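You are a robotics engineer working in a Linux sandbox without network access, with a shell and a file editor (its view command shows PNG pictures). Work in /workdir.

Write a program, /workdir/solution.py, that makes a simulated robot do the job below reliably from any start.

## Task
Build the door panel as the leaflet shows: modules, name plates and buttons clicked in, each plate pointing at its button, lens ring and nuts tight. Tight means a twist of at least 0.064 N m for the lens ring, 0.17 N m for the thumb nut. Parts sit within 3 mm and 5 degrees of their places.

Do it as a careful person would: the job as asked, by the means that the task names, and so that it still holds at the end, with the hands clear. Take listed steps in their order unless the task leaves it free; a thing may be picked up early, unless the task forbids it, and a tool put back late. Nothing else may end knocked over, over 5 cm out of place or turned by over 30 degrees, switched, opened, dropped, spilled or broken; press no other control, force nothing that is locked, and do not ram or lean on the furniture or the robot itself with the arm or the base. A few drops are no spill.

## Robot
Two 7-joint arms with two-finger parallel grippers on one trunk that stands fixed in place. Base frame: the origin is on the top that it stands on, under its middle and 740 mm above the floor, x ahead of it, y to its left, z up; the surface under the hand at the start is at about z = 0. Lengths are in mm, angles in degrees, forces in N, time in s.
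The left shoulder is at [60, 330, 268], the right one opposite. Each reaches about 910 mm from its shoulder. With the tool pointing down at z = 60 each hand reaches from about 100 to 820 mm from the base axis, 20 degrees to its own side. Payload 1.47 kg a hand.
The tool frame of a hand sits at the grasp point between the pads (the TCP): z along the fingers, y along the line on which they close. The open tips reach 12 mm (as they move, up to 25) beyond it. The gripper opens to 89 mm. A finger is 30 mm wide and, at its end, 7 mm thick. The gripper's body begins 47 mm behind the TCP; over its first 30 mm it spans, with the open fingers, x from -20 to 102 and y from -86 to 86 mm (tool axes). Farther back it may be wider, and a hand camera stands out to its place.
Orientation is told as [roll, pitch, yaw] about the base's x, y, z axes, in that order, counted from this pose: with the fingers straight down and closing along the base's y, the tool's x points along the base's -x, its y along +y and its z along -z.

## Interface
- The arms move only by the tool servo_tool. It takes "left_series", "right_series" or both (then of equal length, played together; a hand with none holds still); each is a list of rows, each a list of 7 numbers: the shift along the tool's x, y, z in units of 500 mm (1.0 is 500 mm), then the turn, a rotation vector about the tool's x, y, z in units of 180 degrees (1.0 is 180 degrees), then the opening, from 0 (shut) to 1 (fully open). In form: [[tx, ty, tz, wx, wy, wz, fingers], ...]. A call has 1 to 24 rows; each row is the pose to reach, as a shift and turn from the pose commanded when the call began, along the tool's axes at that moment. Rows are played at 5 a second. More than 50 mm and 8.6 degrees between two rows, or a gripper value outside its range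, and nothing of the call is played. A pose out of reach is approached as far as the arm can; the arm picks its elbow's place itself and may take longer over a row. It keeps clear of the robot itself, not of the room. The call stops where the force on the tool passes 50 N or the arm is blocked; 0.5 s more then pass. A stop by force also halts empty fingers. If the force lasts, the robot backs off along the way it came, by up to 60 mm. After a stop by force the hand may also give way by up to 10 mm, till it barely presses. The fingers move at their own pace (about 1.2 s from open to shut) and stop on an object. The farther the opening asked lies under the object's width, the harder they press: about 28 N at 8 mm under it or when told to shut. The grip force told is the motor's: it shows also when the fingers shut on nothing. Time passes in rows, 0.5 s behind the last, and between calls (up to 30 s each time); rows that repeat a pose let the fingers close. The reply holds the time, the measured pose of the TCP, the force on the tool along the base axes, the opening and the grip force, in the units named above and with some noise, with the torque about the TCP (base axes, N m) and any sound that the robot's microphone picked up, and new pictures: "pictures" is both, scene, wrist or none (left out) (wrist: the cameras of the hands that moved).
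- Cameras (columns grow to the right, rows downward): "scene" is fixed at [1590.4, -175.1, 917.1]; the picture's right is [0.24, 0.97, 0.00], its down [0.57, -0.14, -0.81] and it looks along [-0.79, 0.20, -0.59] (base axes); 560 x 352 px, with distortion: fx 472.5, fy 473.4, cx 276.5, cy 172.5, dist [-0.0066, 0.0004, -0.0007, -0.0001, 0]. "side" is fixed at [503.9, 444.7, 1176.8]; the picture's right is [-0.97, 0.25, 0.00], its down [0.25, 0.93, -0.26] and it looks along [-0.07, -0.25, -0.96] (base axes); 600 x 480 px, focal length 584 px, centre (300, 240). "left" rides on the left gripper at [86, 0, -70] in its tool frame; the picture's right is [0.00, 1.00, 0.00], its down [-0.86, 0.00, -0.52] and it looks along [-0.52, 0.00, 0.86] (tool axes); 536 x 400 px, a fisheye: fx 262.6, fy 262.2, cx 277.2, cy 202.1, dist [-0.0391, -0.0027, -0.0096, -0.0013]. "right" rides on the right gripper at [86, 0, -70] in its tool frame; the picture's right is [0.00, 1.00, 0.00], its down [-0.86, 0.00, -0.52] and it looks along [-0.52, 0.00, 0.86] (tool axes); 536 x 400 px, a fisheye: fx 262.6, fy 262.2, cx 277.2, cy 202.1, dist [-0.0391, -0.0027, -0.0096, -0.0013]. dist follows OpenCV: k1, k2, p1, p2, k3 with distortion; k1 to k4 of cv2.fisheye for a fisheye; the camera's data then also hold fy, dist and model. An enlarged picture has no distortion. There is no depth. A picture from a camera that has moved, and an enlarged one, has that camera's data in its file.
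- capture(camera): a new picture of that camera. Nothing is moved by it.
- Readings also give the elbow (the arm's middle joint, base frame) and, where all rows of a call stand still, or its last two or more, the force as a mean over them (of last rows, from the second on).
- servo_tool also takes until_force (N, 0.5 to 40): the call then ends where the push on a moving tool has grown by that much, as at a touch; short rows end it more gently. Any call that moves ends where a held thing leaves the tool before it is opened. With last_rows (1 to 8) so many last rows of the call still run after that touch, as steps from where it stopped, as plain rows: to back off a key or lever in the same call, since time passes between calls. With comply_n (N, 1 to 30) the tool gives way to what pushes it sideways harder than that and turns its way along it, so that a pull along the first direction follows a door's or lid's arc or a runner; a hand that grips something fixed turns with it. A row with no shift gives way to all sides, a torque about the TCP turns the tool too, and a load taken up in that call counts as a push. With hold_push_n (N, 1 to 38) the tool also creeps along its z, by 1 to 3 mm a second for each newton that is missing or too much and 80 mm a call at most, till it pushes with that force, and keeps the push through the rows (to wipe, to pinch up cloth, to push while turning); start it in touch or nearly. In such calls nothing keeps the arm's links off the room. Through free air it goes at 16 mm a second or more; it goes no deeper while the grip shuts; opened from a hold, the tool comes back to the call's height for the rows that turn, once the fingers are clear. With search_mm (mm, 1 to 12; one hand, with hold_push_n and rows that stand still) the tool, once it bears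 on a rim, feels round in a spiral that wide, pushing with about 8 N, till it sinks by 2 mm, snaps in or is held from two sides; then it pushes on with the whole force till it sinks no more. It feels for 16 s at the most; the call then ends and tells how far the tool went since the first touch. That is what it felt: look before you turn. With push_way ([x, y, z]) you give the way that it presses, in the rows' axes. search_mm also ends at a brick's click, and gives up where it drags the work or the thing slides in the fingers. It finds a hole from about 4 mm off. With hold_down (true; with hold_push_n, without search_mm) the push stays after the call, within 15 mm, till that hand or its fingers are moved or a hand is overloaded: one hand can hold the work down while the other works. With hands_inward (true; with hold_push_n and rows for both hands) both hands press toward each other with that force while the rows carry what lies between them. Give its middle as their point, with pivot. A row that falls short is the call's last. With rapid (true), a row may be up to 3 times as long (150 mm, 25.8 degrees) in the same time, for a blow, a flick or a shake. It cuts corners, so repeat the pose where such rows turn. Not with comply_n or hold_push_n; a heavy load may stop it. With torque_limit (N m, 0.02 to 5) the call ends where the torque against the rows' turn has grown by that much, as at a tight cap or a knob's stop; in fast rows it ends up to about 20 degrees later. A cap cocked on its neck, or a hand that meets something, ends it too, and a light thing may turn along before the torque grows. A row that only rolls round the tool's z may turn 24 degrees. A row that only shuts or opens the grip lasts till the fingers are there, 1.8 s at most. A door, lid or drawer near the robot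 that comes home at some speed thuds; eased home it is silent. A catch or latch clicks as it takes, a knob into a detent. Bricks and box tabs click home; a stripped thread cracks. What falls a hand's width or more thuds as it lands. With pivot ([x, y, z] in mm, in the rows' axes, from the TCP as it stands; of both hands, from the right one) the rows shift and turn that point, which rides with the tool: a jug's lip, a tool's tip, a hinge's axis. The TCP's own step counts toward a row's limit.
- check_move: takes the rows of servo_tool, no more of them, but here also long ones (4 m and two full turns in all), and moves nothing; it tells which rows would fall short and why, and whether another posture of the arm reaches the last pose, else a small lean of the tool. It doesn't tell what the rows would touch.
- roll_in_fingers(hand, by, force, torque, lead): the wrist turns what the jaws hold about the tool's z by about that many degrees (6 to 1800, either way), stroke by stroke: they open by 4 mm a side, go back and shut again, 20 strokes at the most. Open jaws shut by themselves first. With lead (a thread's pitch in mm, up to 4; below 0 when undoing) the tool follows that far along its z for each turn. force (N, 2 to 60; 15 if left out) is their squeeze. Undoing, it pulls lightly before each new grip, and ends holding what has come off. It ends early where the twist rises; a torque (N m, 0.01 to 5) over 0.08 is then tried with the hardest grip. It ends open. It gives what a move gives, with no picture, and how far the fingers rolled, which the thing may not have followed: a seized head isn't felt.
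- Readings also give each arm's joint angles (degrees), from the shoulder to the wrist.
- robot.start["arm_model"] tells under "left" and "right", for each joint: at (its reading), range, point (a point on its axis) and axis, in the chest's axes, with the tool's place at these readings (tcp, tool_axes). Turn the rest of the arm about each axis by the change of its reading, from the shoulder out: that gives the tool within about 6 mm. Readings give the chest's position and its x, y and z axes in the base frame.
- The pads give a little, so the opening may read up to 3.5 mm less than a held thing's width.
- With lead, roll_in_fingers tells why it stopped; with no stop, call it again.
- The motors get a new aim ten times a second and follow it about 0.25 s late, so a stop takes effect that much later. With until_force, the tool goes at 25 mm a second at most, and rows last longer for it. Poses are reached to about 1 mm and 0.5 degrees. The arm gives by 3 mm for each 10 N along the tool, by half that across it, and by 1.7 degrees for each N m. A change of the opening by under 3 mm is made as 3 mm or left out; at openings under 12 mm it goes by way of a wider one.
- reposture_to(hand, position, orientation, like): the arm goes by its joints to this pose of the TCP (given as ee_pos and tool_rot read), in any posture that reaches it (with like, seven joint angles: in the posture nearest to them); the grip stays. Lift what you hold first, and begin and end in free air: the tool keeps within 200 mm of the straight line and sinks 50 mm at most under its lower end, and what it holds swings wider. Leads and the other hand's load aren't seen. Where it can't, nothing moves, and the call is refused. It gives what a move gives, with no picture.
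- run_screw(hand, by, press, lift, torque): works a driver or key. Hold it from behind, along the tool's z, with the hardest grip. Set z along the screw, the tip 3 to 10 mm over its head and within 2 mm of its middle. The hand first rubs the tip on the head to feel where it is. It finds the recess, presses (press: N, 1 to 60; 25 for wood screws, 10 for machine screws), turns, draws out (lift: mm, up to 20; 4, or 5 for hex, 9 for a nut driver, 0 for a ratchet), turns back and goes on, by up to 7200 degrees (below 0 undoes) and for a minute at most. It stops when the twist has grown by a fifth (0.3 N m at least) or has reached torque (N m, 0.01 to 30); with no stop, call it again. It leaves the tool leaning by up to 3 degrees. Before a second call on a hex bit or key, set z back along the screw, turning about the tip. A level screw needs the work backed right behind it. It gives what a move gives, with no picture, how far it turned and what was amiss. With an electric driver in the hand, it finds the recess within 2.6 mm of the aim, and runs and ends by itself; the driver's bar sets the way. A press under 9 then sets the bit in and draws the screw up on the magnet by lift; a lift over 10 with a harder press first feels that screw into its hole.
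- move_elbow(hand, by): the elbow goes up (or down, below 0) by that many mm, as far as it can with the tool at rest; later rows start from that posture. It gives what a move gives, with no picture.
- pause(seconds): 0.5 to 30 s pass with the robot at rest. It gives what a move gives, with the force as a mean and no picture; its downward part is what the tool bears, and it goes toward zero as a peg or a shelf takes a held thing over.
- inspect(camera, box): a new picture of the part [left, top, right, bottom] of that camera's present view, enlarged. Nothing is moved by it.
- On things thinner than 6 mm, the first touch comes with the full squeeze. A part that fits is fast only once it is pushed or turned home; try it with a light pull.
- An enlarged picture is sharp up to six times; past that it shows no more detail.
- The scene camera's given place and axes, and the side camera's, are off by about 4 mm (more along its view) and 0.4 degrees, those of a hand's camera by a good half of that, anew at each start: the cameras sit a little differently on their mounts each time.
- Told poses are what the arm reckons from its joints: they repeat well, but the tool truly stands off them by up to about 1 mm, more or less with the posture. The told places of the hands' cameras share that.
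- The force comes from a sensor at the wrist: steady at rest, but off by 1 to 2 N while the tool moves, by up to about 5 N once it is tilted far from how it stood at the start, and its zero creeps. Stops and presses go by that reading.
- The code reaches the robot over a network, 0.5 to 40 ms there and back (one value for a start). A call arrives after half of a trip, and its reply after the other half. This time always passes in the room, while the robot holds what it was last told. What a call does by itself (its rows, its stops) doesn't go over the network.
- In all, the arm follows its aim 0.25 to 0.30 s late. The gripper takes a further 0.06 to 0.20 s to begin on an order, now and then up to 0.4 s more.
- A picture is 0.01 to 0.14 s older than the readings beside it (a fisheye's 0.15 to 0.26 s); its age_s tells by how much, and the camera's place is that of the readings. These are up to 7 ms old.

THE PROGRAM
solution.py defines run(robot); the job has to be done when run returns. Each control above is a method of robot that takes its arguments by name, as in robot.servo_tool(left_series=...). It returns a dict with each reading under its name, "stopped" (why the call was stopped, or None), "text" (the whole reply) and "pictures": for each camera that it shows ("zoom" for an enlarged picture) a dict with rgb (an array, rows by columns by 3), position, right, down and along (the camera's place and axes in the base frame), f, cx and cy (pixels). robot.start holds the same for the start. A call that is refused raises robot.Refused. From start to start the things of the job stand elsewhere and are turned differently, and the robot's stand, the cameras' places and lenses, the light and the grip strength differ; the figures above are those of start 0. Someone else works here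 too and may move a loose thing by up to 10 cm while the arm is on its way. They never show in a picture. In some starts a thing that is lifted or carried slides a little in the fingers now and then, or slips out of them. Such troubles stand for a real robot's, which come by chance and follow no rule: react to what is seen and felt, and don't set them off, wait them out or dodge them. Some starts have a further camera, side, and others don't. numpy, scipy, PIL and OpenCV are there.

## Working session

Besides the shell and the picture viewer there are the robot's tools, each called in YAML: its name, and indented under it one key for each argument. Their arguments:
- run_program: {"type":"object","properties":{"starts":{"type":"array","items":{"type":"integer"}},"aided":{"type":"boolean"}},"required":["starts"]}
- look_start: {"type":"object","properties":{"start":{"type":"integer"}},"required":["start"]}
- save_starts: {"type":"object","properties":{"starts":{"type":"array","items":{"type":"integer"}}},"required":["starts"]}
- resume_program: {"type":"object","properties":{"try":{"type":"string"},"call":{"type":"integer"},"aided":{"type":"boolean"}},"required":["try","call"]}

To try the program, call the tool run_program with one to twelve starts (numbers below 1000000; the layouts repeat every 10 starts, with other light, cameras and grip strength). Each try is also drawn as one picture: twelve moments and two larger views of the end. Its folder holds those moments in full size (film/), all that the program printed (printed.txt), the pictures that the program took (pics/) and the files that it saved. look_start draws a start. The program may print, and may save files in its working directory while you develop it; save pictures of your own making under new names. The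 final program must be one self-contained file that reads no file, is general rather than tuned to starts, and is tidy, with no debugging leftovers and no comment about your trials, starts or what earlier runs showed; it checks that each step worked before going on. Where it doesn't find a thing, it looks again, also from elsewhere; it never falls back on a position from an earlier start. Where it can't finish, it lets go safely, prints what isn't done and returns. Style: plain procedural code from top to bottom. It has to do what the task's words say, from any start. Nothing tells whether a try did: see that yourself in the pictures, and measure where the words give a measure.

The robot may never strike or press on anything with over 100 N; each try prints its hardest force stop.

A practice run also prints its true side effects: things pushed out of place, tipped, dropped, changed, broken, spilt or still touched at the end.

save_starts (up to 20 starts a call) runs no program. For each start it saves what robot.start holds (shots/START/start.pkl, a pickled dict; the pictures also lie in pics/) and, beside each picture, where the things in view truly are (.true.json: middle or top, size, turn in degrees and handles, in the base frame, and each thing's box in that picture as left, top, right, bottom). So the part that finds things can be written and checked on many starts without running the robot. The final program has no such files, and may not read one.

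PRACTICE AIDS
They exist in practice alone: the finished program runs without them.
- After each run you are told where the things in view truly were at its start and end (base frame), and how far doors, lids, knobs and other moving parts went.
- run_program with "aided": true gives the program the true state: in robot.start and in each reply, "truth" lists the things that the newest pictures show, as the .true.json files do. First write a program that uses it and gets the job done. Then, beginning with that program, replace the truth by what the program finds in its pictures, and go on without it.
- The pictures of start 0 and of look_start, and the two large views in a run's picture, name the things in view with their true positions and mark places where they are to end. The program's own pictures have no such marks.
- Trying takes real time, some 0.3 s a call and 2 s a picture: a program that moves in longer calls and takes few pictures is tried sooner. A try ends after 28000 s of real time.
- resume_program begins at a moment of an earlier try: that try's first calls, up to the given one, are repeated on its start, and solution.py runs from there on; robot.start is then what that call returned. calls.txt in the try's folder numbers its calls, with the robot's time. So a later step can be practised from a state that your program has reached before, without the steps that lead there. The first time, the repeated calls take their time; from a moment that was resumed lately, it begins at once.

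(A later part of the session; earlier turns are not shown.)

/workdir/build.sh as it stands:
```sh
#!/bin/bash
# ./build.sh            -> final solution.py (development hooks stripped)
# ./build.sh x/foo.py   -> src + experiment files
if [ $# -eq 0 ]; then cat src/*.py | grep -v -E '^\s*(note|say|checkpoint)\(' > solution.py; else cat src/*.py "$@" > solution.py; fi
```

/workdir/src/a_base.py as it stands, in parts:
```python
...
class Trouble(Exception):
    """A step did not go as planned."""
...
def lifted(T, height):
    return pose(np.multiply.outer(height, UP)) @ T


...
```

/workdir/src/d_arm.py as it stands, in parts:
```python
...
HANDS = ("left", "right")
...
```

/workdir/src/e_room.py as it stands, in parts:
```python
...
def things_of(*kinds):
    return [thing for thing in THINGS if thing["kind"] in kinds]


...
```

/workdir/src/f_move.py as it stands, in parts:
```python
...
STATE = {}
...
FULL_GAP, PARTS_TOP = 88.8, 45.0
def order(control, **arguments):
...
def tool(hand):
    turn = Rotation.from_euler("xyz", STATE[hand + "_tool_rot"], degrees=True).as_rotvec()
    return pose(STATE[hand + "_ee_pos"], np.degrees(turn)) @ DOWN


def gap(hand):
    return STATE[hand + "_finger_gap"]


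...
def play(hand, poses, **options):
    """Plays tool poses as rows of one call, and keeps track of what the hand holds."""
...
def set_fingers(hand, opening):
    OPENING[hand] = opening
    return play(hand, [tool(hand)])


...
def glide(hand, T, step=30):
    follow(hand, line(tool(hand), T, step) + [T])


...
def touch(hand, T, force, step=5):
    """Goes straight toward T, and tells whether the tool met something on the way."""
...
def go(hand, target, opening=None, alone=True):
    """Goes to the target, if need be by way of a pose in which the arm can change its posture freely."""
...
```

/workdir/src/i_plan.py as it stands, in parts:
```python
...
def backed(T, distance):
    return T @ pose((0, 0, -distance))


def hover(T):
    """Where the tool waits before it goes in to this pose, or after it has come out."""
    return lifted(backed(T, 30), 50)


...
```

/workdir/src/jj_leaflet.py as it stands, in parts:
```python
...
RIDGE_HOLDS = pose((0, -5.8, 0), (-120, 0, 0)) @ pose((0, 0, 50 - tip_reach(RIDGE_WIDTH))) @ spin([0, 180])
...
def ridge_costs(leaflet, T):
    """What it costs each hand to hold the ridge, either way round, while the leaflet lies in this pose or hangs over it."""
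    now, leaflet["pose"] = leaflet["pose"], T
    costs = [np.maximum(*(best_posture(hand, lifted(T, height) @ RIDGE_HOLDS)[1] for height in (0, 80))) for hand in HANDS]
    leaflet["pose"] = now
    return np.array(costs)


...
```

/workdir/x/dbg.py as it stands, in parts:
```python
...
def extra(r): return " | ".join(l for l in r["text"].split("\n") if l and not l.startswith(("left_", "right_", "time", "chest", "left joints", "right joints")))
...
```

```bash
cd /workdir; cat src/i_plan.py src/j_hand.py
```

```text
# ---------------------------------------------------------------- planning how to hold a part
# A pinch is a box in the part's frame, the axis across which the fingers close on it, the depth
# to which the pads should cover it, and a cost. A hold is the tool's pose in the part's frame.

PINCHES = {kind: [(limits, 1, 9, 0), (limits, 0, 9, 0)] for kind, half in (("camera", 25.9), ("speaker", 22), ("reader", 18))
           for limits in [(-half, half, -27, 27, 0, 29.4)]} | dict(
    plate=[((-9, 9, -15, 8, 0, 15), 0, 6, 0), ((-2, 2, -15, 15, 0, 15), 1, 8, 3), ((-9, 9, -15, 8, 0, 15), 2, 8, 1)],
    block=[((-16, 16, -28, 28, 0, 20), 0, 7, 0), ((-25, 16, -42, 42, 0, 20), 1, 7, 4)],
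    rail=[((-70, 70, 4, 7, 11, 30), 1, 12, 0), ((-70, 70, -7, 7, 0, 10.2), 2, 8, 0)],
    ring=[((-1, 1, -14.5, 14.5, 0, 11), 1, 8, 0)], button=[((-1, 1, -8, 8, 0.5, 15), 1, 7, 0)],
    nut=[((-1, 1, -11.5, 11.5, 4.8, 14.9), 1, 9, 0)])
STEEPEST = 62


def opening_for(width, extra):
    return int(np.clip(round(width + extra), 7 + extra, FULL_GAP))


@lru_cache(maxsize=None)
def hold_groups(kind):
    """Holds that differ only in where the pads lie: their width, the holds, and a cost for each."""
    form, groups = SHAPES[kind], []
    for (limits, axis, depth, extra), side, angle in product(PINCHES[kind], (1, -1), range(0, 360, 15)):
        if side < 0 and not PERIOD[kind]:
            continue
        low, high = np.reshape(limits, (3, 2)).T
        width, across, lines = high[axis] - low[axis], side * np.eye(3)[axis], np.linspace(low, high, 41)[1::2].T
        lines[axis] = (low + high)[axis] / 2
        face = np.stack(np.meshgrid(*(np.unique(line) for line in lines)), -1).reshape(-1, 3)
        ahead = apply(pose(turn=angle * across), -UP if axis < 2 else vec(0, 1, 0))
        frame = pose_of_axes(np.cross(across, ahead), across, ahead, face.mean(0))
        x, _, z = apply(inverse(frame), face).T
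        asides = np.linspace(-1, 1, 9) * np.clip(np.abs(x).max(), 12, 48)
        aside, tip = np.array(list(product(asides, z.min() + vec(3.5, 4.5, 5.5, 7, 8.5, 10, 12, 15, 19, 24)))).T
        covered = (np.abs(x - aside[:, None]) < 13.5) & (z < tip[:, None]) & (z > tip[:, None] - 30)
        spans = np.delete(high - low, axis)
        cover = covered.mean(1) * spans.prod() / (depth * min(spans[0], 27))
        pressed = covered @ face / np.maximum(covered.sum(1), 1)[:, None]
        cost = extra + 5 * np.maximum(1 - cover, 0) ** 1.5 + np.abs(aside) / 12 + length(pressed - form["middle"]) / 25
        holds, firm = frame @ pose(np.c_[aside, 0 * tip, tip - tip_reach(width)]), cover > 0.35
        groups.append(dict(width=round(width), holds=holds[firm], cost=cost[firm], frame=frame,
                           coaxial=((aside == 0) & (angle == 0))[firm]))
    return [group for group in groups if len(group["cost"])]


def alike(kind, T):
    """The poses in which a part looks the same as in this one."""
    return T @ spin(np.arange(0, 360, PERIOD[kind] or 20))


def backed(T, distance):
    return T @ pose((0, 0, -distance))


def hover(T):
    """Where the tool waits before it goes in to this pose, or after it has come out."""
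    return lifted(backed(T, 30), 50)


def turn_costs(hand, groups, poses):
    """For each group of holds and each pose of the part, what the tool's lean and the arm's posture cost."""
    tools = poses @ np.array([group["holds"][np.argmin(group["cost"])] for group in groups])[:, None]
    lean = angle_between(tools[..., :3, 2], -UP)
    cost, fair = np.full(lean.shape, np.inf), lean < STEEPEST
    cost[fair] = (lean[fair] / 30) ** 2 + np.maximum(*(best_posture(hand, T)[1] for T in (tools[fair], hover(tools[fair]))))
    return cost


def room_costs(thing, group, T, extra):
    """For each hold of a group, what it costs to be close to other things while the part is in this pose."""
    narrow, wide = group["width"], opening_for(group["width"], extra)
    form, room = hand_shape(narrow, wide), np.full(len(group["holds"]), 4.0)
    free = clearance(hand_shape(min(narrow + 4, wide), wide), group["holds"], [dict(thing, pose=pose())], 4) > 0.9
    for tools in (backed(T @ group["holds"], distance) for distance in (0, 15, 30)):
        room[free] = np.minimum(room[free], clearance(form, tools[free], resting(thing), 4))
        free &= room > 0.6
    return np.where(free, 0.25 * (4 - room) ** 1.5, np.inf)


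def reluctance(thing, hand, tools):
    """What it costs to use a hand that has been tried on this part, and more so if it is turned the same way."""
    return sum(0.7 + 3 * (length(turn_of(tools @ inverse(T))) < 25) for tried, T in thing["tried"] if tried == hand)


def plan_move(thing, goals, extras, worst, coaxial=False):
    """The cheapest way for one hand to take a part and bring it to one of the goals, or None.

    extras are further costs of the goals. With coaxial, the tool's z must lie on the part's axis.
    """
    groups = [group for group in hold_groups(thing["kind"]) if group["coaxial"].any() or not coaxial]
    starts, choices, best = alike(thing["kind"], thing["pose"]), [], None
    for hand in HANDS:
        frames = starts @ np.array([group["frame"] for group in groups])[:, None]
        taking = turn_costs(hand, groups, starts) + reluctance(thing, hand, frames)
        useful = np.flatnonzero(taking.min(1) < worst)
        if len(useful):
            setting = turn_costs(hand, [groups[k] for k in useful], goals) + extras
            total = taking[useful, :, None] + setting[:, None] + [[[groups[k]["cost"].min()]] for k in useful]
            choices += [(total[k, i, j], hand, useful[k], i, j) for k, i, j in np.argwhere(total < worst)]
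    at_start = lru_cache(maxsize=None)(lambda k, i: room_costs(thing, groups[k], starts[i], 10))
    at_goal = lru_cache(maxsize=None)(lambda k, j: room_costs(thing, groups[k], goals[j], 6))
    for least, hand, k, i, j in sorted(choices):
        if least > (best["cost"] - 0.7 if best else worst) or at_start.cache_info().misses + at_goal.cache_info().misses > 500:
            break
        cost = least - groups[k]["cost"].min() + np.where(groups[k]["coaxial"] | (not coaxial), groups[k]["cost"], np.inf)
        cost = cost + at_start(k, i)
        cost = cost + at_goal(k, j) if cost.min() < worst else cost
        if cost.min() < (best["cost"] if best else worst):
            best = dict(cost=cost.min(), thing=thing, hand=hand, width=groups[k]["width"], start=starts[i], goal=goals[j],
                        hold=groups[k]["holds"][np.argmin(cost)])
    return best


def rest_of(thing):
    """How far, in degrees, the way that a part lies is from upright."""
    ups = np.array(RESTS[thing["kind"]], float)
    return angle_between(ups[np.argmax(ups @ thing["pose"][2, :3])], UP)


def spare_poses(thing, tilt):
    """Poses to put a part down in at a few free and handy spots, at most this far from upright, and their costs."""
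    form, reach = thing["form"], min(length(thing["form"]["size"][:2]) / 2, 50)
    spots = np.array(list(product(range(-320, 321, 40), range(-215, 0, 25), [0])), float)
    spots = spots[np.abs(mat_rim(spots)) > reach + 4]
    spots = panel()["pose"] @ pose(spots - MAT_TOP * (mat_rim(spots) > 0)[:, None] * UP)
    costs = length(spots[:, :3, 3] - 0.6 * centre(panel()) - 0.4 * centre(thing)) / 200
    costs -= clearance(shape([cylinder(0, 0, reach, 1, 30, 15)]), spots, screens(thing), 50) / 15
    spare, poses, extras = 9 * (tilt < rest_of(thing)), [], []  # turning a part over needs room below it
    for _ in range(3):
        k = np.argmin(costs)
        for up, yaw in product(RESTS[thing["kind"]], range(0, 360, 20)):
            if angle_between(vec(*up), UP) < tilt + 1:
                poses.append(spots[k] @ lying(form, up, yaw, spare))
                extras.append(costs[k] / 2 + angle_between(vec(*up), UP) / 15)
        costs[length(spots[:, :3, 3] - spots[k, :3, 3]) < 110] = np.inf
    poses, extras = np.array(poses), np.array(extras)
    rims = mat_rim(apply(inverse(panel()["pose"]) @ poses, form["corners"]))
    free = (clearance(form, poses, screens(thing)) > 10) & ((rims.max(1) < 0) | (rims.min(1) > 3))
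    same = np.abs(inverse(thing["pose"]) @ poses - pose()).dot((60, 60, 60, 1)).max(1) < 80
    return poses[free], (extras - extras.min() + 4 * same)[free]


def plan_set_down(thing):
    """A move that leaves a part more upright, or else at a handier spot; or None."""
    for tilt in sorted({max(rest_of(thing) - 40, 0), rest_of(thing)}):
        plan = plan_move(thing, *spare_poses(thing, tilt), 18 + tilt / 15)
        if plan:
            return plan
    return None


def plan_drag(thing):
    """The hand and the tool poses between which its shut fingers, set on a part, drag it into the open; or None."""
    fingers, form, top = hand_shape(0, 0), thing["form"], vec(*centre(thing)[:2], corners_of(thing)[:, 2].max())
    way, lean, turn = np.array(list(product(range(0, 360, 30), (12, 24, 36), range(0, 360, 30))), float).T
    starts = spin(way) @ pose(turn=np.outer(lean, (0, 1, 0))) @ spin(turn) @ DOWN
    tips = apply(starts, fingers["corners"])
    lowest = tips[..., 2:] < tips[..., 2:].min(1, keepdims=True) + 1
    starts, shifts = pose(top - np.sum(tips * lowest, 1) / lowest.sum(1)) @ starts, pose(60 * spin(way)[:, :3, 0])
    ends, dragged = shifts @ starts, shifts @ thing["pose"]
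    room = np.min([clearance(fingers, T, resting(thing), 12) for T in (backed(starts, 30), starts, (starts + ends) / 2, ends)], 0)
    cost = (lean / 20 + (turn % 90 > 0) + length(dragged[:, :3, 3] - centre(panel())) / 40 - room / 3
            - clearance(form, dragged, screens(thing), 70) / 8)
    free = np.flatnonzero((room > 2) & (clearance(form, lifted(dragged, 2), resting(thing)) > 0))
    plans = [(cost[k] + best_posture(hand, np.array([starts[k], ends[k]]))[1].max(), hand, k)
             for k in sorted(free, key=cost.__getitem__)[:40] for hand in HANDS]
    least, hand, k = min(plans, default=(np.inf, None, None))
    return (hand, starts[k], ends[k]) if least < np.inf else None


# ---------------------------------------------------------------- taking and putting

def either_way(kind, T):
    """The pose and, for a part that has a direction, that pose turned round."""
    return T @ spin([0, 180] if PERIOD[kind] == 360 else [0])


def loose_parts(name):
    return [thing for thing in THINGS if thing["name"] == name and not thing["done"]]


def find_again(name, near):
    """Looks for one more part of this name: around a point, then all over the table, then on the panel."""
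    spot, views, known = apply(inverse(panel()["pose"]), near)[:2], [], len(THINGS)
    stops = sorted(SURVEY, key=lambda s: length(s[1] - near[:2]))
    for some, reach in ((stops[:3], 130 + SHAPES[name.split()[-1]]["size"].max() / 2), (stops[3:], 1500)):
        views += overviews(sorted(some))
        if not find_parts([name], views, np.maximum(spot - reach, TABLE[0]), np.minimum(spot + reach, TABLE[1])):
            break
    else:
        find_on_panel(name)
    return THINGS[-1] if len(THINGS) > known else None


def find_lost():
    """Looks for the parts that are not where they were."""
    lost = [thing for thing in THINGS if thing.get("lost")]
    THINGS[:] = [thing for thing in THINGS if not thing.get("lost")]
    for thing in lost:
        found = find_again(thing["name"], centre(thing))
        if found:
            found.update(found_again=True, tried=thing["tried"])


def confirm(hand, thing):
    """Fits a resting part anew from where the hand waits, and makes sure that it is still there."""
    form, others = thing["form"], screens(thing)
    views = [photo(hand, corners_of(thing), 15)]
    if seen(views[0], apply(thing["pose"], form["points"]), others).mean() < 0.4:
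        return
    plumb = np.arange(3) == np.argmax(np.abs(thing["pose"][2, :3]))
    slack = np.r_[np.where(plumb, 0.3, 3), np.where(plumb, 8, 0.5)]
    starts = [T for way in either_way(thing["kind"], thing["pose"]) for T in aside(way)]
    fits = [fit(form, T, views, slack, (2, 1.5, 1, 0.7, 0.5, 0.5), others) for T in starts]
    turned = length(turn_of(inverse(thing["pose"]) @ np.array(fits))) > 90
    scores = [edge_score(form, T, views, others) for T in fits] - 0.04 * turned
    note("confirm", thing, max(scores), inverse(thing["pose"]) @ fits[np.argmax(scores)])
    if max(scores) < (0.15 if thing.get("found_again") else 0.3):
        thing["lost"] = True
        raise Trouble(f"the {thing['name']} is not where it was")
    thing["pose"] = fits[np.argmax(scores)]
    if turned[np.argmax(scores)]:
        raise Trouble(f"the {thing['name']} lies the other way round")


def grip(hand, thing, hold, width, spare=10):
    """Goes in from where the hand waits, and closes the fingers on a thing."""
    aim = thing["pose"] @ hold
    if not set_elbow(hand, [backed(aim, 30), aim]):
        raise Trouble(f"the {hand} arm has no room to take the {thing['name']}")
    glide(hand, backed(aim, 30))
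    if not touch(hand, aim, 5, 4):
        settle(hand, aim, 0.9)
    if length(tool(hand)[:3, 3] - aim[:3, 3]) > 2.5:
        raise Trouble(f"the fingers met something on the way to the {thing['name']}")
    set_fingers(hand, max(width - spare, 0))
    note("grip", thing, gap(hand) - width, inverse(aim) @ tool(hand))
    if not max(width - 0.4 * spare, 1) < gap(hand) < width + 0.4 * spare - 2:
        set_fingers(hand, opening_for(width, spare))
        thing["lost"] = True
        raise Trouble(f"the fingers did not close on the {thing['name']}")
    off = (inverse(aim) @ tool(hand))[:3, 3] * (1, 0, 1)
    thing.update(hand=hand, width=min(width, round(gap(hand) + 0.5)), hold=hold @ pose(off), found_again=False)


def take(plan):
    """Grips a part as planned."""
    hand, thing = plan["hand"], plan["thing"]
    thing["pose"] = plan["start"]
    go(hand, hover(thing["pose"] @ plan["hold"]), opening_for(plan["width"], 10))
    confirm(hand, thing)
    grip(hand, thing, plan["hold"], plan["width"])


def drag_free(thing):
    """Drags a part that no hand can take to where one can."""
    plan = plan_drag(thing)
    if not plan:
        raise Trouble(f"no hand can take the {thing['name']}")
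    hand, start, end = plan
    go(hand, hover(start), 0)
    if not set_elbow(hand, [start, end]):
        raise Trouble(f"the {hand} arm has no room to drag the {thing['name']}")
    thing["lost"] = True
    glide(hand, backed(start, 30))
    glide(hand, lifted(start, 5), 10)
    if touch(hand, lifted(start, -4), 3, 1):
        note("touch", thing, 0, inverse(start) @ tool(hand))
        play(hand, line(tool(hand), end - start + tool(hand), 4), hold_push_n=6, push_way=(-tool(hand)[2, :3]).tolist())
        note("touch", thing, 0, inverse(end) @ tool(hand))
    glide(hand, lifted(tool(hand), 5), 10)
    glide(hand, hover(tool(hand)), 15)
    find_lost()


def measure(hand, thing):
    """Fits a held part anew, since it may have shifted between the fingers."""
    form, views = thing["form"], [photo(hand, corners_of(thing), 8)]
    pinched = np.arange(3) == np.argmax(np.abs(thing["hold"][:3, 1]))
    plumb = np.arange(3) == np.argmax(np.abs(thing["pose"][2, :3]))
    slack = np.r_[np.where(pinched | plumb, 0.35, 1), np.where(pinched, 3, 0.5)]
    fits = [fit(form, thing["pose"], views, slack, (1.5, 1, 0.7, 0.5, 0.5))]
    scores = [edge_score(form, fits[0], views)]
    if scores[0] < 0.35 or length(apply(fits[0], form["middle"]) - centre(thing)) > 1.2:
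        slack = np.r_[np.where(pinched, 0.3, np.where(plumb, 5, 0.7)), np.where(pinched, 10, 1)]
        fits += [fit(form, lifted(thing["pose"], -down), views, slack, (3, 2, 1.5, 1, 0.7, 0.5, 0.5)) for down in (0, 3, 6)]
        scores += [edge_score(form, T, views) - 0.01 for T in fits[1:]]
    note("in hand", thing, max(scores), inverse(tool(hand)) @ fits[np.argmax(scores)] @ thing["hold"])
    if max(scores) > 0.15:
        thing.update(pose=fits[np.argmax(scores)], hold=inverse(fits[np.argmax(scores)]) @ tool(hand))


def let_go(hand, spare=6):
    """Opens the fingers and draws the hand back."""
    thing = held(hand)
    thing["hand"] = None
    set_fingers(hand, opening_for(thing["width"], spare))
    glide(hand, backed(tool(hand), 30), 15)


def put_down(hand, goal):
    """Lowers the held part onto the mat or table and leaves it there."""
    thing = held(hand)
    go(hand, lifted(goal, 60) @ thing["hold"])
    measure(hand, thing)
    glide(hand, lifted(goal, 12) @ thing["hold"])
    ground = min(clearance(thing["form"], goal[None], [top])[0] for top in things_of("table", "mat"))
    touch(hand, lifted(goal, -ground - 3) @ thing["hold"], 4, 1.5)
    let_go(hand)
    thing["pose"] = lifted(goal, -ground)
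    glide(hand, lifted(tool(hand), 50))


def free_hand(hand):
    """After a mishap: lifts the hand clear, and puts down what it still holds."""
    thing = held(hand)
    if thing:
        glide(hand, lifted(tool(hand), max(110 - corners_of(thing)[:, 2].min(), 0)))
        goals, extras = spare_poses(thing, rest_of(thing))
        group = dict(width=thing["width"], holds=thing["hold"][None], cost=[0])
        costs = turn_costs(hand, [group], goals)[0] + extras
        costs += [min(room_costs(thing, group, T, 6)[0], 50) if cost < np.inf else 0 for T, cost in zip(goals, costs)]
        put_down(hand, goals[np.argmin(costs)])
    elif tool(hand)[2, 3] < 110:
        glide(hand, hover(tool(hand)), 15)
```

```bash
cd /workdir; cat src/k_build.py; cat x/dbg.py x/full.py res.py x/e21.py
```

```text
# ---------------------------------------------------------------- building
# Seats are poses in the panel's frame. For each kind: how far above its seat a part first meets
# the panel, and how far above it the part stays when it is in but not yet pressed or screwed home.

ENTRY = dict.fromkeys(BAYS, 18) | dict(ring=6, plate=6, button=6, rail=8, block=30, nut=10)
PROUD = dict.fromkeys(BAYS, 3.5) | dict(ring=2, plate=1.2, button=1, rail=0, block=4, nut=6)
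CLICKING = (*BAYS, "plate", "button")
THREADS = dict(ring=(0.75, 0.11), nut=(1.0, 0.27))  # pitch and tightening torque in N m
STEPS = ([(kind, pose([(x, 0, 12)])) for kind, x in BAYS.items()] + [("ring", pose([(BAYS["camera"], 0, 42)]))]
         + [(colour + " plate", pose([(x, PLATE_Y, PANEL_TOP)])) for colour, x in ROWS.items()]
         + [("button", pose([(x, BUTTON_Y, PANEL_TOP)])) for x in ROWS.values()]
         + 2 * [("rail", spin([0, 180]) @ pose((0, RAIL_Y, PANEL_TOP)))]
         + 2 * [("block", spin([0, 180]) @ pose((STUD_X, 0, PANEL_TOP)))]
         + 2 * [("nut", spin([0, 180]) @ pose((STUD_X, 0, PANEL_TOP + 20)))])


def limit_of(kind):
    """The height above its seat below which a part is in, and not on a rim."""
    return 13 if kind in BAYS else min(PROUD[kind] + 4, (PROUD[kind] + ENTRY[kind]) / 2)


def seat_view(hand, seat):
    return photo(hand, [apply(panel()["pose"] @ seat, (0, 0, 10))], 90)


def panel_seen(views, cover):
    """The panel's pose as these views show it, with the parts that are in; a further part covers some of it."""
    form = shape([moved((thing["form"]["edges"], thing["form"]["solids"]), thing.get("seat", pose()))
                  for thing in THINGS if thing["done"] or thing is panel()])
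    T = fit(form, panel()["pose"], views, (1.5, 1.5, 0.7, 0.1, 0.1, 0.2), (3, 2, 1.5, 1, 0.7, 0.5), [cover])
    note("panel", panel(), edge_score(form, T, views, [cover]), inverse(cover["pose"]) @ T @ inverse(panel()["pose"]) @ cover["pose"])
    return T if edge_score(form, T, views, [cover]) > 0.2 else panel()["pose"]


def fetch(name, seats):
    """Picks up a part of this name in a way that lets it be set in; returns the hand and the seat."""
    kind = name.split()[-1]
    seats = np.concatenate([alike(kind, seat) for seat in seats])
    goals = lifted(panel()["pose"] @ seats, min(PROUD[kind], 4))
    for worst in (7, 11, 14, 14):
        if not loose_parts(name) and not find_again(name, centre(panel())):
            raise Trouble(f"the {name} is not in sight")
        loose, plans = loose_parts(name), []
        for thing in loose:
            if not any(plan["cost"] < 3 for plan in plans):
                plans += filter(None, [plan_move(thing, goals, 0, worst, kind in THREADS)])
        plan = min(plans, key=lambda plan: plan["cost"], default=None) or next(filter(None, map(plan_set_down, loose)), None)
        if not plan:
            drag_free(loose[0])
            continue
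        say(plan)
        plan["thing"]["tried"].append((plan["hand"], plan["start"] @ plan["hold"]))
        take(plan)
        glide(plan["hand"], lifted(tool(plan["hand"]), 70))
        if plans:
            return plan["hand"], seats[np.argmin(np.abs(goals - plan["goal"]).max((1, 2)))]
        put_down(plan["hand"], plan["goal"])
    raise Trouble(f"no hand can take the {name}")


def set_in(hand, seat):
    """Lowers the held part into its seat."""
    thing = held(hand)
    kind, above = thing["kind"], lifted(seat, ENTRY[thing["kind"]] + 22)
    go(hand, lifted(panel()["pose"] @ above, 20) @ thing["hold"])
    if not set_elbow(hand, [panel()["pose"] @ T @ thing["hold"] for T in (above, seat)]):
        raise Trouble(f"the {hand} arm has no room to set the {thing['name']} in")
    for _ in range(3):
        glide(hand, panel()["pose"] @ above @ thing["hold"])
        measure(hand, thing)
        aim = panel_seen([seat_view(hand, seat)], thing) @ seat
        glide(hand, lifted(aim, ENTRY[kind] + 4) @ thing["hold"])
        settle(hand, lifted(aim, ENTRY[kind] + 4) @ thing["hold"], 0.8 if kind in BAYS else 0.4)
        touch(hand, lifted(aim, min(PROUD[kind], 4) - 3.5) @ thing["hold"], 12 if kind in BAYS else 5, 1.5)
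        note("touch", thing, 0, inverse(aim) @ thing["pose"])
        if (thing["pose"] - aim)[2, 3] > limit_of(kind) - 1.2:
            play(hand, [tool(hand)] * 2, hold_push_n=8, search_mm=3)
            note("search", thing, 0, inverse(aim) @ thing["pose"])
        if (thing["pose"] - aim)[2, 3] < limit_of(kind):
            return thing
        glide(hand, lifted(tool(hand), 20), 10)
    raise Trouble(f"the {thing['name']} does not go in")


def sits(thing, seat, views, highest):
    """Whether the views show a part in its seat, at most this much too high."""
    T = panel_seen(views, thing)
    others = [other for other in resting(thing) if other["done"]] + [dict(panel(), pose=T)]
    fits = [fit(thing["form"], lifted(way, height), views, (0.5, 0.5, 2, 2, 2, 2), (1.5, 1, 0.7, 0.5, 0.5), others)
            for way in either_way(thing["kind"], T @ seat) for height in np.arange(0, ENTRY[thing["kind"]] + 1, 2.5)]
    turned = length(turn_of(inverse(T @ seat) @ np.array(fits))) > 90
    scores = [edge_score(thing["form"], found, views, others) for found in fits] - 0.07 * turned / len(views)
    off, score = inverse(T @ seat) @ fits[np.argmax(scores)], max(scores)
    note("seated", thing, score, off)
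    good = score > 0.15 and length(off[:2, 3]) < 2.5 and off[2, 3] < highest and length(turn_of(off)) < 4.5
    thing.update(pose=panel()["pose"] @ seat @ off, lost=not good and score < 0.35)
    return good


def check_seat(hand, thing, seat, highest):
    """Makes sure by a picture that a part which the hand has left sits in its seat."""
    glide(hand, lifted(tool(hand), max(corners_of(thing)[:, 2].max() + 72 - tool(hand)[2, 3], 0)))
    if not sits(thing, seat, [seat_view(hand, seat)], highest):
        raise Trouble(f"the {thing['name']} does not seem to be in its seat")


def left_in_seat(name, seats):
    """A part that an earlier attempt has left in one of the seats, as seen from two sides, and that seat."""
    for thing, seat in product(loose_parts(name), seats):
        T, views = panel()["pose"] @ seat, []
        if length((thing["pose"] - T)[:2, 3]) < 10:
            thing["pose"] = lifted(T, PROUD[thing["kind"]])
            points = corners_of(thing)
            study([points * (1, 1, 0) + (points[:, 2].max() + 1) * UP], views)
            unfixed = thing["kind"] in THREADS or thing["kind"] in CLICKING and not STATE["clicks"]
            if views and sits(thing, seat, views, limit_of(thing["kind"]) + 1 if unfixed else 2.5):
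                return thing, seat
    return None


def press(thing, seat):
    """Presses a part home with the finger tips, until it clicks."""
    opening, top = (24, 29.4) if thing["kind"] == "camera" else (0, thing["form"]["corners"][:, 2].max())
    tools = panel()["pose"] @ seat @ spin(np.arange(0, 360, 30)) @ pose((0, 0, top + tip_reach(opening))) @ DOWN
    costs = [best_posture(hand, tools)[1] + np.abs(polar(hand, tools)[:, 5] - polar(hand, tool(hand))[5]) / 90
             + length((tool(hand) - tools[0])[:3, 3]) / 100 + reluctance(thing, hand, tools) for hand in HANDS]
    which, k = np.unravel_index(np.argmin(costs), np.shape(costs))
    hand, home = HANDS[which], tools[k]
    thing["tried"].append((hand, home))
    go(hand, lifted(home, 50), opening)
    check_seat(hand, thing, seat, limit_of(thing["kind"]) + 1)
    set_elbow(hand, [home])
    glide(hand, lifted(home, 3 + (inverse(panel()["pose"] @ seat) @ thing["pose"])[2, 3]))
    free, slant = force_on(hand), apply(spin(bearing_of(hand, home[:3, 3])), (-0.45, 0, -1))
    for _ in range(24):
        push, left = force_on(hand) - free, (tool(hand) - home)[2, 3]
        jolt = push[2] * left > 125 + 15 * len(thing["tried"])  # the part would shoot home too hard
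        if push[2] > (12 if STATE["clicks"] else 48) or left < -5 or jolt:
            break
        step = slant * (3 if push[2] < 38 else 1.5) + push * (0.25, 0.25, 0)  # the arm gives upward and outward
        if play(hand, [pose(step) @ tool(hand)] * 2)["stopped"]:
            break
        note("press", thing, STATE["clicks"], inverse(home) @ tool(hand))
    glide(hand, lifted(tool(hand), 50), 15)
    if not STATE["clicks"]:
        raise Trouble(f"the {thing['name']} did not click in")


def screw(thing, seat):
    """Turns a ring or nut until it is tight."""
    if not thing["hand"]:
        plan = plan_move(thing, thing["pose"][None], 0, 14, True)
        if not plan:
            raise Trouble(f"no hand can turn the {thing['name']}")
        take(plan)
    (lead, torque), hand = THREADS[thing["kind"]], thing["hand"]
    thing["hand"], stops = None, 0
    for _ in range(8):
        reply = order("roll_in_fingers", hand=hand, by=1800, force=60 if stops else 15, torque=torque, lead=lead)
        note("roll", thing, 0, inverse(thing["pose"]) @ tool(hand) @ inverse(thing["hold"]))
        slip = re.search(r"too hard.*?about ([\d.]+) N m", reply["text"])
        stops += "rose to the torque" in reply["text"] or bool(slip and float(slip[1]) > 0.8 * torque)
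        if stops == 2 or gap(hand) < thing["width"] / 2:
            break
    OPENING[hand] = gap(hand)
    glide(hand, backed(tool(hand), 30), 15)
    if stops < 2:
        raise Trouble(f"the {thing['name']} does not get tight")
    check_seat(hand, thing, seat, 2.5)


def bring(name, seats):
    """Fetches a part and sets it in; returns it and its seat. A part that is to be turned stays in the hand."""
    find_lost()
    hand, seat = fetch(name, seats)
    STATE["clicks"] = 0
    thing = set_in(hand, seat)
    thing["tried"] = []
    if thing["kind"] not in THREADS:
        let_go(hand)
        if STATE["clicks"] or thing["kind"] not in CLICKING:
            check_seat(hand, thing, seat, 2.5)
    return thing, seat


def install(name, seats):
    """Brings a part into its seat and makes it fast."""
    thing, seat = left_in_seat(name, seats) or bring(name, seats)
    if thing["kind"] in THREADS:
        screw(thing, seat)
    elif thing["kind"] in CLICKING and not STATE["clicks"]:
        press(thing, seat)
    thing.update(done=True, seat=seat, pose=panel()["pose"] @ seat)


def steps_left():
    """The leaflet's steps that are not yet done, each with the seats that are still free."""
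    done, steps = [thing for thing in THINGS if thing["done"]], []
    for name, seats in STEPS:
        free = [seat for seat in seats if all(length((thing["seat"] - seat)[:3, 3]) > 1 for thing in done)]
        if len(free) > sum(name == other for other, _ in steps) * (len(seats) - 1):
            steps.append((name, free))
    return steps


def build():
    """Works through the leaflet's steps in their order; a step that fails is tried again."""
    failures = 0
    while steps_left():
        name, seats = steps_left()[0]
        try:
            for hand in HANDS if failures else ():
                free_hand(hand)
            install(name, seats)
            failures = 0
        except Trouble as trouble:
            print(f"{name}: {trouble}")
            failures += 1
            if failures == 8:
                raise


def look_around():
    """Finds the leaflet, the panel and the parts."""
    views = []
    for _ in range(3):
        views += overviews(SURVEY)
        T = None if things_of("leaflet") else find_leaflet(views)
        if T is not None:
            add_thing("leaflet", "leaflet", T)
        T = find_panel(views)
        if T is not None:
            break
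    else:
        raise Trouble("the panel is not in sight")
    add_thing("panel", "panel", T)
    add_thing("mat", "mat", T)
    for leaflet in things_of("leaflet"):
        if clearance(leaflet["form"], leaflet["pose"][None], [panel()])[0] < 20:
            leaflet["home"] = leaflet["pose"]
            carry_leaflet(leaflet, places_aside(leaflet, views))
            views = overviews(SURVEY)
            leaflet["pose"] = fit(leaflet["form"], leaflet["pose"], views, (8, 8, 8, 2, 2, 2), (12, 9, 6, 4, 3, 2, 2))
    T = pose_of_axes(*(calibrate("right", views) + calibrate("left", views))[:3].T / 2)
    for thing in things_of("panel", "mat"):
        thing["pose"] = T
    find_parts([name for name, _ in STEPS], views, *TABLE)


def run(robot):
    begin(robot)
    try:
        for hand in HANDS:
            glide(hand, lifted(tool(hand), 400 - tool(hand)[2, 3]))
        for hand in HANDS:
            reposture(hand, ARM[hand]["home"], ARM[hand]["parked"][0])
        look_around()
        build()
    except Trouble as trouble:
        print(f"Giving up: {trouble}. Not in place:", ", ".join(name for name, _ in steps_left()))
    for hand in HANDS:
        with suppress(Trouble):
            free_hand(hand)
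            park(hand)


# ================= development only
import pickle, time
SHOTS = []
T0 = time.time()
_make_view = make_view
def make_view(picture, hand, T, g):
    v = _make_view(picture, hand, T, g)
    import inspect as _i
    tag = "<".join(f.function for f in _i.stack()[2:5])
    SHOTS.append(dict(picture, rgb=cv2.imencode('.png', picture['rgb'])[1], tag=tag, hand=hand, pose=(T[:3, 3], T[:3, :3]), gap=g, mount=MOUNT[hand].copy(), joints=STATE[hand + "_joint angles"],
                      time=STATE["time"], things=[(t["name"], t["kind"], t["pose"].copy(), t["hand"]) for t in THINGS]))
    v["index"] = len(SHOTS) - 1
    return v
def dump():
    pickle.dump(SHOTS, open('shots.pkl', 'wb'))
    pickle.dump(([(t["name"], t["kind"], t["pose"]) for t in THINGS], MOUNT), open('things.pkl', 'wb'))
np.set_printoptions(suppress=True, linewidth=200)
_order = order
def order(control, **arguments):
    r = _order(control, **arguments)
    if r["stopped"] and not any(k in str(r["stopped"]) for k in ("as much as was asked", "left the tool", "it sank", "rose to the torque")): print("!! STOP", STATE["time"], control, {k: v for k, v in arguments.items() if "series" not in k}, extra(r)[:300], STATE["left_wrist_force"], STATE["right_wrist_force"])
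    if "leant" in r["text"]: print("!! LEANT", control, extra(r), STATE["left_joint angles"], STATE["right_joint angles"])
    return r
def extra(r): return " | ".join(l for l in r["text"].split("\n") if l and not l.startswith(("left_", "right_", "time", "chest", "left joints", "right joints")))
def st(h, tag=""):
    r = STATE
    print(f"{tag} t={r['time']} real={time.time()-T0:.0f} p={r[h+'_ee_pos']} rpy={r[h+'_tool_rot']} F={r[h+'_wrist_force']} T={r[h+'_ft_torque']} gap={r[h+'_finger_gap']} q={r[h+'_joint angles']}", extra(r))
def show(T): return f"{T[:3,3].round(2)} yaw {heading(T[:3,0]):.2f} tilt {angle_between(T[:3,2],UP):.2f}"

_in_reach = in_reach
def in_reach(hand, poses):
    ok = _in_reach(hand, poses)
    if not ok:
        q = joints_of(hand)
        for T in poses: q = solve(hand, T[None], q, np.ones(7), 4)[0]
        t = STATE["text"]; print("   refused:", hand, len(poses), t[t.find("(row"):][:85].replace("\n", " "), joints_of(hand)[0].round(), q[0].round(), polar(hand, poses[-1]).round())
    return ok

_reposture = reposture
def reposture(h, T, q):
    q0 = joints_of(h)[0]
    try: _reposture(h, T, q)
    except Trouble: print("   reposture REFUSED", h, q0.round()[:3], q.round()[:3], bool(held(h)), T[2, 3].round()); raise
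    if np.abs(joints_of(h)[0] - q).max() > 15: print("   reposture off", h, q0.round()[:3], q.round()[:3], joints_of(h)[0].round()[:3], bool(held(h)))
def note(tag, thing, value, T):
    h = thing["hand"] or ""
    print(f"   {STATE['time']:.0f} {tag} {value:.2f} d{T[:3,3].round(1)} r{turn_of(T).round(1)}", brief() if tag in ("touch", "search", "press", "roll") else "")
def brief():
    t = extra(STATE)
    for a, b in (("the force on the tool changed by as much as was asked", "TOUCH"), ("stopped in ", ""), ("the twist at the wrist rose to the torque asked for", "TIGHT")): t = t.replace(a, b)
    import re
    return re.sub(r"hardest press of base[^|]*\|?|the (left|right) tool went |stops so far[^|]*\|?|; the commanded[^|]*|\((left|right) hand\)", "", t)[:130] + f" F{max((STATE[h + '_wrist_force'] for h in HANDS), key=length)}"
def say(p):
    h = p["hand"]; A, B = p["start"] @ p["hold"], p["goal"] @ p["hold"]
    print(f"{p['thing']['name']} t={STATE['time']:.0f} real={time.time()-T0:.0f} {h} c{p['cost']:.1f} w{p['width']} tip{apply(p['hold'], (0, 0, tip_reach(p['width']))).round(1)} A{polar(h, A).round().astype(int)} B{polar(h, B).round().astype(int)}")

CHECKS = []
def checkpoint(tag):
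    CHECKS.append(dict(tag=tag, time=STATE["time"], things=[{k: v for k, v in t.items() if k != "form"} for t in THINGS], mount=dict(MOUNT), arm=ARM, opening=dict(OPENING),
                       lens={h: dict(l, rgb=l["rgb"].shape) for h, l in LENS.items()}))
    CHECKS[-1] = pickle.loads(pickle.dumps(CHECKS[-1])); pickle.dump(CHECKS, open('checks.pkl', 'wb'))
def restore(robot, c):
    STATE.update(robot.start, robot=robot, clicks=0, rounds=1); ARM.update(c["arm"]); MOUNT.update(c["mount"]); OPENING.update(c["opening"])
    LENS.update({h: dict(l, rgb=np.zeros(l["rgb"], np.uint8)) for h, l in c["lens"].items()})
    THINGS[:] = [dict(dict(tried=[]), **t, form=SHAPES[t["kind"]]) for t in c["things"]]
    for h in HANDS:
        home = from_polar(h, PARKED[h][0]); ARM[h].update(home=home, parked=posture(h, home[None], PARKED[h][1])[0])
    order("pause", seconds=0.5)
_install = install
def install(name, *a):
    checkpoint(name); return _install(name, *a)

_run = run
def run(robot):
    try: _run(robot)
    finally:
        dump(); print(" " * 3000); print("end", STATE["time"], "real", round(time.time() - T0), "done", sum(t["done"] for t in THINGS))
#!/usr/bin/env python3
# ./res.py RUN_DIR            lists checkpoints;   ./res.py RUN_DIR K [x/exp.py]   builds solution.py that resumes there
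import sys,pickle,base64,os,zlib
d=sys.argv[1]; C=pickle.load(open(d+'/checks.pkl','rb')); calls=[l.split() for l in open(d+'/calls.txt') if l.split()[0].isdigit()]
num=lambda c:max([int(l[0]) for l in calls if float(l[1])<=c['time']+.01] or [0])
if len(sys.argv)<3:
    print(' | '.join(f"{k} {c['tag']} call {num(c)}" for k,c in enumerate(C))); sys.exit()
c=C[int(sys.argv[2])]
open('x/res.py','w').write(f"""
import base64, zlib
CHECK = pickle.loads(zlib.decompress(base64.b64decode({base64.b64encode(zlib.compress(pickle.dumps(c)))!r})))
def begin(robot): restore(robot, CHECK)
def look_around(): return []
""")
os.system('./build.sh x/dbg.py x/res.py '+' '.join(sys.argv[3:])+' x/full.py'); print(c['tag'],'call',num(c))

_cl = carry_leaflet
def carry_leaflet(leaflet, goals):
    checkpoint("leaflet"); pickle.dump(goals, open('goals.pkl', 'wb'))
    print("leaflet", show(leaflet["pose"]))
    try: _cl(leaflet, goals)
    finally: order("capture", camera="scene")
    raise Trouble("stop here")
_fo = follow
def follow(hand, poses):
    _fo(hand, poses)
    if held(hand): order("inspect", camera="scene", box=[60, 20, 360, 260])
```

```bash
cd /workdir; ./lg.py runs/032_start5 | tail -20; tail -20 runs/032_start5/calls.txt | cut -c1-220; ./res.py runs/032_start5; ./res.py runs/032_start8
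```

```text
leaflet [512.47 -88.37 231.18] yaw 171.18 tilt 39.55
   80 grip -6.70 d[ 0.2 1.3 -1.4] r[-0.4 0.3 0.1]
   80 ridge 51.30 d[ 0. -0.5 2.6] r[0. 0. 0.]
Giving up: the leaflet slipped out of the fingers. Not in place: camera, speaker, reader, ring, white plate, yellow plate, green plate, button, button, button, rail, rail
end 94.6 real 83 done 0
54 52.9 s inspect
55 53.0 s check_move
56 54.5 s servo_tool
57 54.6 s inspect
58 63.5 s check_move
59 65.3 s servo_tool
60 68.0 s reposture_to
61 68.1 s check_move
62 73.0 s servo_tool
63 75.0 s servo_tool
64 76.2 s servo_tool
65 78.3 s servo_tool
66 80.1 s servo_tool
67 82.9 s servo_tool
68 82.9 s capture
69 83.1 s check_move
70 84.2 s servo_tool
71 89.1 s servo_tool
72 91.9 s servo_tool
73 94.6 s reposture_to
0 leaflet call 56
0 leaflet call 57
```

View /workdir/runs/032_start8/film.png

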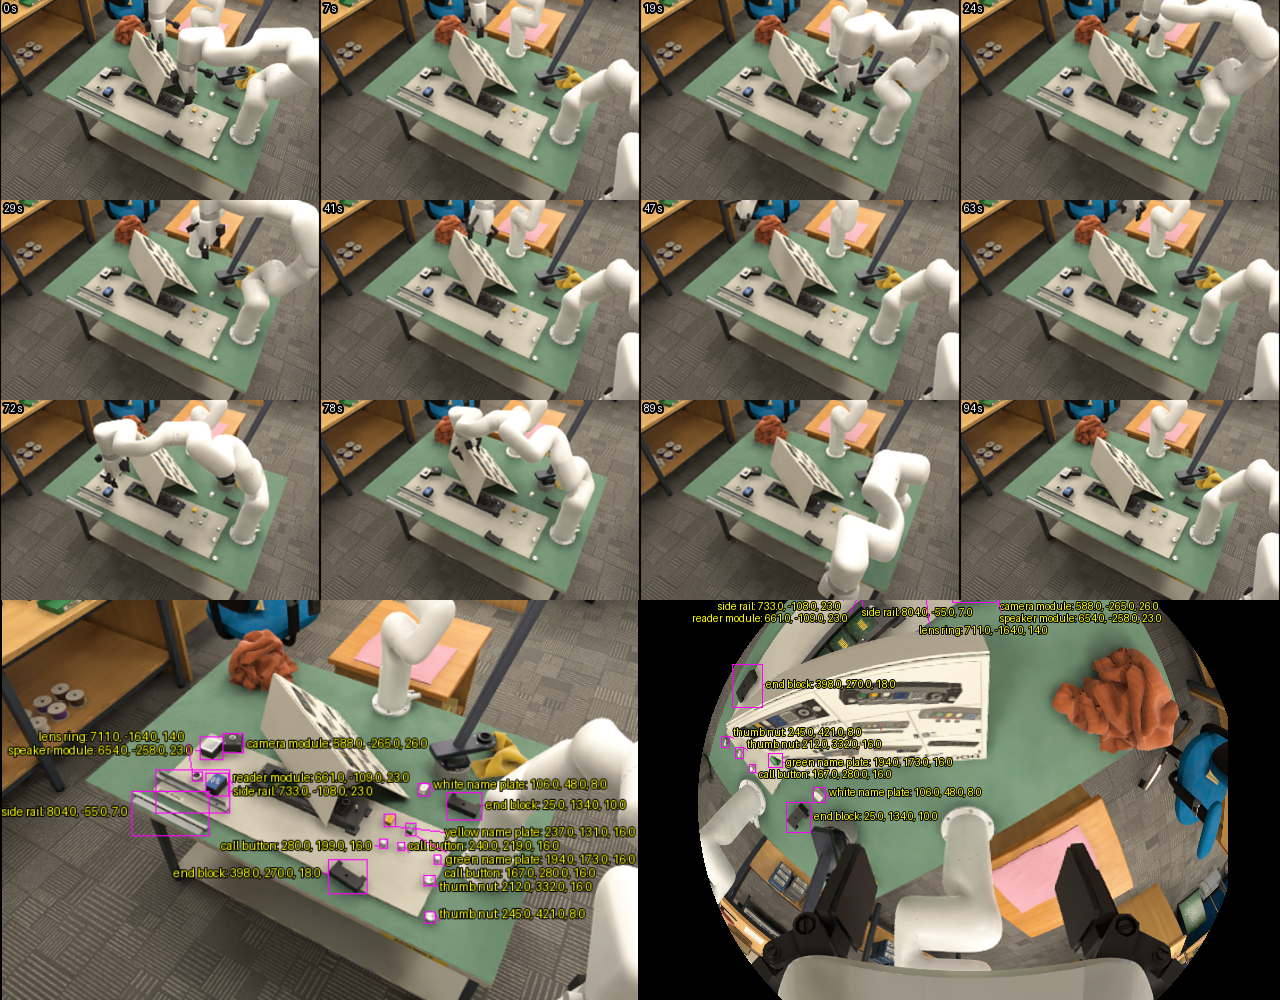

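```bash
cd /workdir; cat > x/e22.py <<'EOF'

def look_around():
    leaflet = things_of("leaflet")[0]
    tools = leaflet["pose"] @ RIDGE_HOLDS
    taking = ridge_costs(leaflet, leaflet["pose"])
    which, k = np.unravel_index(np.argmin(taking), taking.shape)
    hand = HANDS[which]
    go(hand, hover(tools[k]), FULL_GAP)
    glide(hand, backed(tools[k], 30)); touch(hand, tools[k], 5, 4)
    def s(tag): print(tag, STATE["time"], tool(hand)[:3, 3].round(1), "gap", gap(hand), "F", STATE[hand + "_wrist_force"], "T", STATE[hand + "_ft_torque"], "grip", STATE[hand + "_grasp_force"], extra(STATE)[:100])
    order("pause", seconds=0.5); s("free")
    set_fingers(hand, 30); s("shut")
    order("pause", seconds=1); s("wait")
    for d in (-3, -2, 2, 2, 2, 3, 3, 3):
        play(hand, [lifted(tool(hand), d)] * 2); s(f"up {d}")
    set_fingers(hand, 70)
    raise Trouble("stop")
EOF
./res.py runs/032_start5 0 x/e22.py
```

```text
leaflet call 56
```

resume_program:
  try: "runs/032_start5"
  call: 56

```text
start 5: the program ran to its end; ended at 97 s after 27 calls; force stops 0; side effects: none; picture: runs/033_start5/film.png
truly, at the start (base frame, mm): side rail middle [421.0, 149.0, 23.0], turned -54.0 degrees; end block middle [441.0, 266.0, 16.0], turned 133.0 degrees; side rail middle [541.0, 124.0, 23.0], turned -40.0 degrees; end block middle [212.0, 454.0, 10.0], turned 86.0 degrees; camera module middle [531.0, -320.0, 18.0], turned 139.0 degrees; speaker module middle [684.0, -264.0, 23.0], turned -127.0 degrees; reader module middle [662.0, -113.0, 23.0], turned 132.0 degrees; lens ring middle [728.0, -177.0, 14.0], turned 135.0 degrees; white name plate middle [126.0, 209.0, 16.0], turned 32.0 degrees; call button middle [285.0, 230.0, 16.0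], turned -9.0 degrees; yellow name plate middle [237.0, 131.0, 16.0], turned 135.0 degrees; call button middle [240.0, 219.0, 16.0], turned 135.0 degrees; green name plate middle [165.0, 185.0, 16.0], turned -68.0 degrees; call button middle [223.0, 266.0, 16.0], turned 148.0 degrees; thumb nut middle [223.0, 329.0, 16.0], turned 135.0 degrees; thumb nut middle [308.0, 420.0, 8.0], turned -113.0 degrees
truly, at the end (base frame, mm): side rail middle [421.0, 149.0, 23.0], turned -54.0 degrees; end block middle [441.0, 266.0, 16.0], turned 133.0 degrees; side rail middle [541.0, 124.0, 23.0], turned -40.0 degrees; end block middle [212.0, 454.0, 10.0], turned 86.0 degrees; camera module middle [531.0, -320.0, 18.0], turned 139.0 degrees; speaker module middle [684.0, -264.0, 23.0], turned -127.0 degrees; reader module middle [662.0, -113.0, 23.0], turned 132.0 degrees; lens ring middle [728.0, -177.0, 14.0], turned 135.0 degrees; white name plate middle [126.0, 209.0, 16.0], turned 32.0 degrees; call button middle [285.0, 230.0, 16.0], turned -9.0 degrees; yellow name plate middle [237.0, 131.0, 16.0], turned 135.0 degrees; call button middle [240.0, 219.0, 16.0], turned 135.0 degrees; green name plate middle [165.0, 185.0, 16.0], turned -68.0 degrees; call button middle [223.0, 266.0, 16.0], turned 148.0 degrees; thumb nut middle [223.0, 329.0, 16.0], turned 135.0 degrees; thumb nut middle [308.0, 420.0, 8.0], turned -113.0 degrees
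                                                                                                                                                                                                                                                                                                                                                                                                                                                                                                                                                                                                                                                                                                                                                                                                                                                                                                                                                                                                                                                                                                                                                                                                                                                                                                                                                                                                                                                                                                                                                                                                                                                                                                                                                                                                                                                                                                                                                                                                                                                                                                                                                                                                                                                                                                                                                                                                                                                                                                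                                                                           
end 97.4 real 74 done 0
```

```bash
cd /workdir; ./lg.py runs/033_start5 | cut -c1-200
```

```text
free 74.2 [511.4 -94.5 208.6] gap 88.8 F [-0.4, 0.8, 0.2] T [-0.1, -0.06, 0.03] grip 0.0
shut 75.7 [511.9 -94.7 210. ] gap 51.3 F [-0.7, -0.8, 2.7] T [-0.11, -0.07, 0.03] grip 28.0
wait 77.3 [511.9 -94.7 210. ] gap 51.3 F [-0.9, -0.7, 2.8] T [-0.12, -0.09, 0.04] grip 27.5
up -3 78.2 [511.9 -94.6 210. ] gap 51.3 F [-1.0, -0.5, 6.0] T [-0.05, -0.01, 0.03] grip 27.6
up -2 79.2 [511.9 -94.5 210. ] gap 51.3 F [-1.8, 0.2, 8.5] T [-0.01, 0.06, 0.05] grip 27.7
up 2 80.1 [511.9 -94.5 210. ] gap 51.3 F [-1.4, -0.3, 7.1] T [-0.03, 0.02, 0.06] grip 27.9
up 2 81.1 [511.9 -94.5 210.1] gap 51.3 F [-0.4, -1.0, 4.6] T [-0.1, -0.04, 0.05] grip 27.7
up 2 82.0 [511.9 -94.5 210.1] gap 51.3 F [-1.3, 0.4, 2.7] T [-0.14, -0.11, 0.05] grip 28.1
up 3 83.0 [511.7 -93.9 210.9] gap 50.4 F [-0.4, 0.8, -1.8] T [-0.09, -0.04, -0.01] grip 27.8
up 3 83.9 [511.2 -93.7 214.8] gap 46.7 F [-0.4, 0.8, -2.0] T [-0.07, -0.03, -0.03] grip 27.7
up 3 84.9 [511.9 -94.1 218.1] gap 43.7 F [-0.3, 1.0, -1.5] T [-0.07, -0.04, -0.02] grip 27.8
Giving up: stop. Not in place: camera, speaker, reader, ring, white plate, yellow plate, green plate, button, button, button, rail, rail, block, block, nut, nut
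end 97.4 real 74 done 0
```

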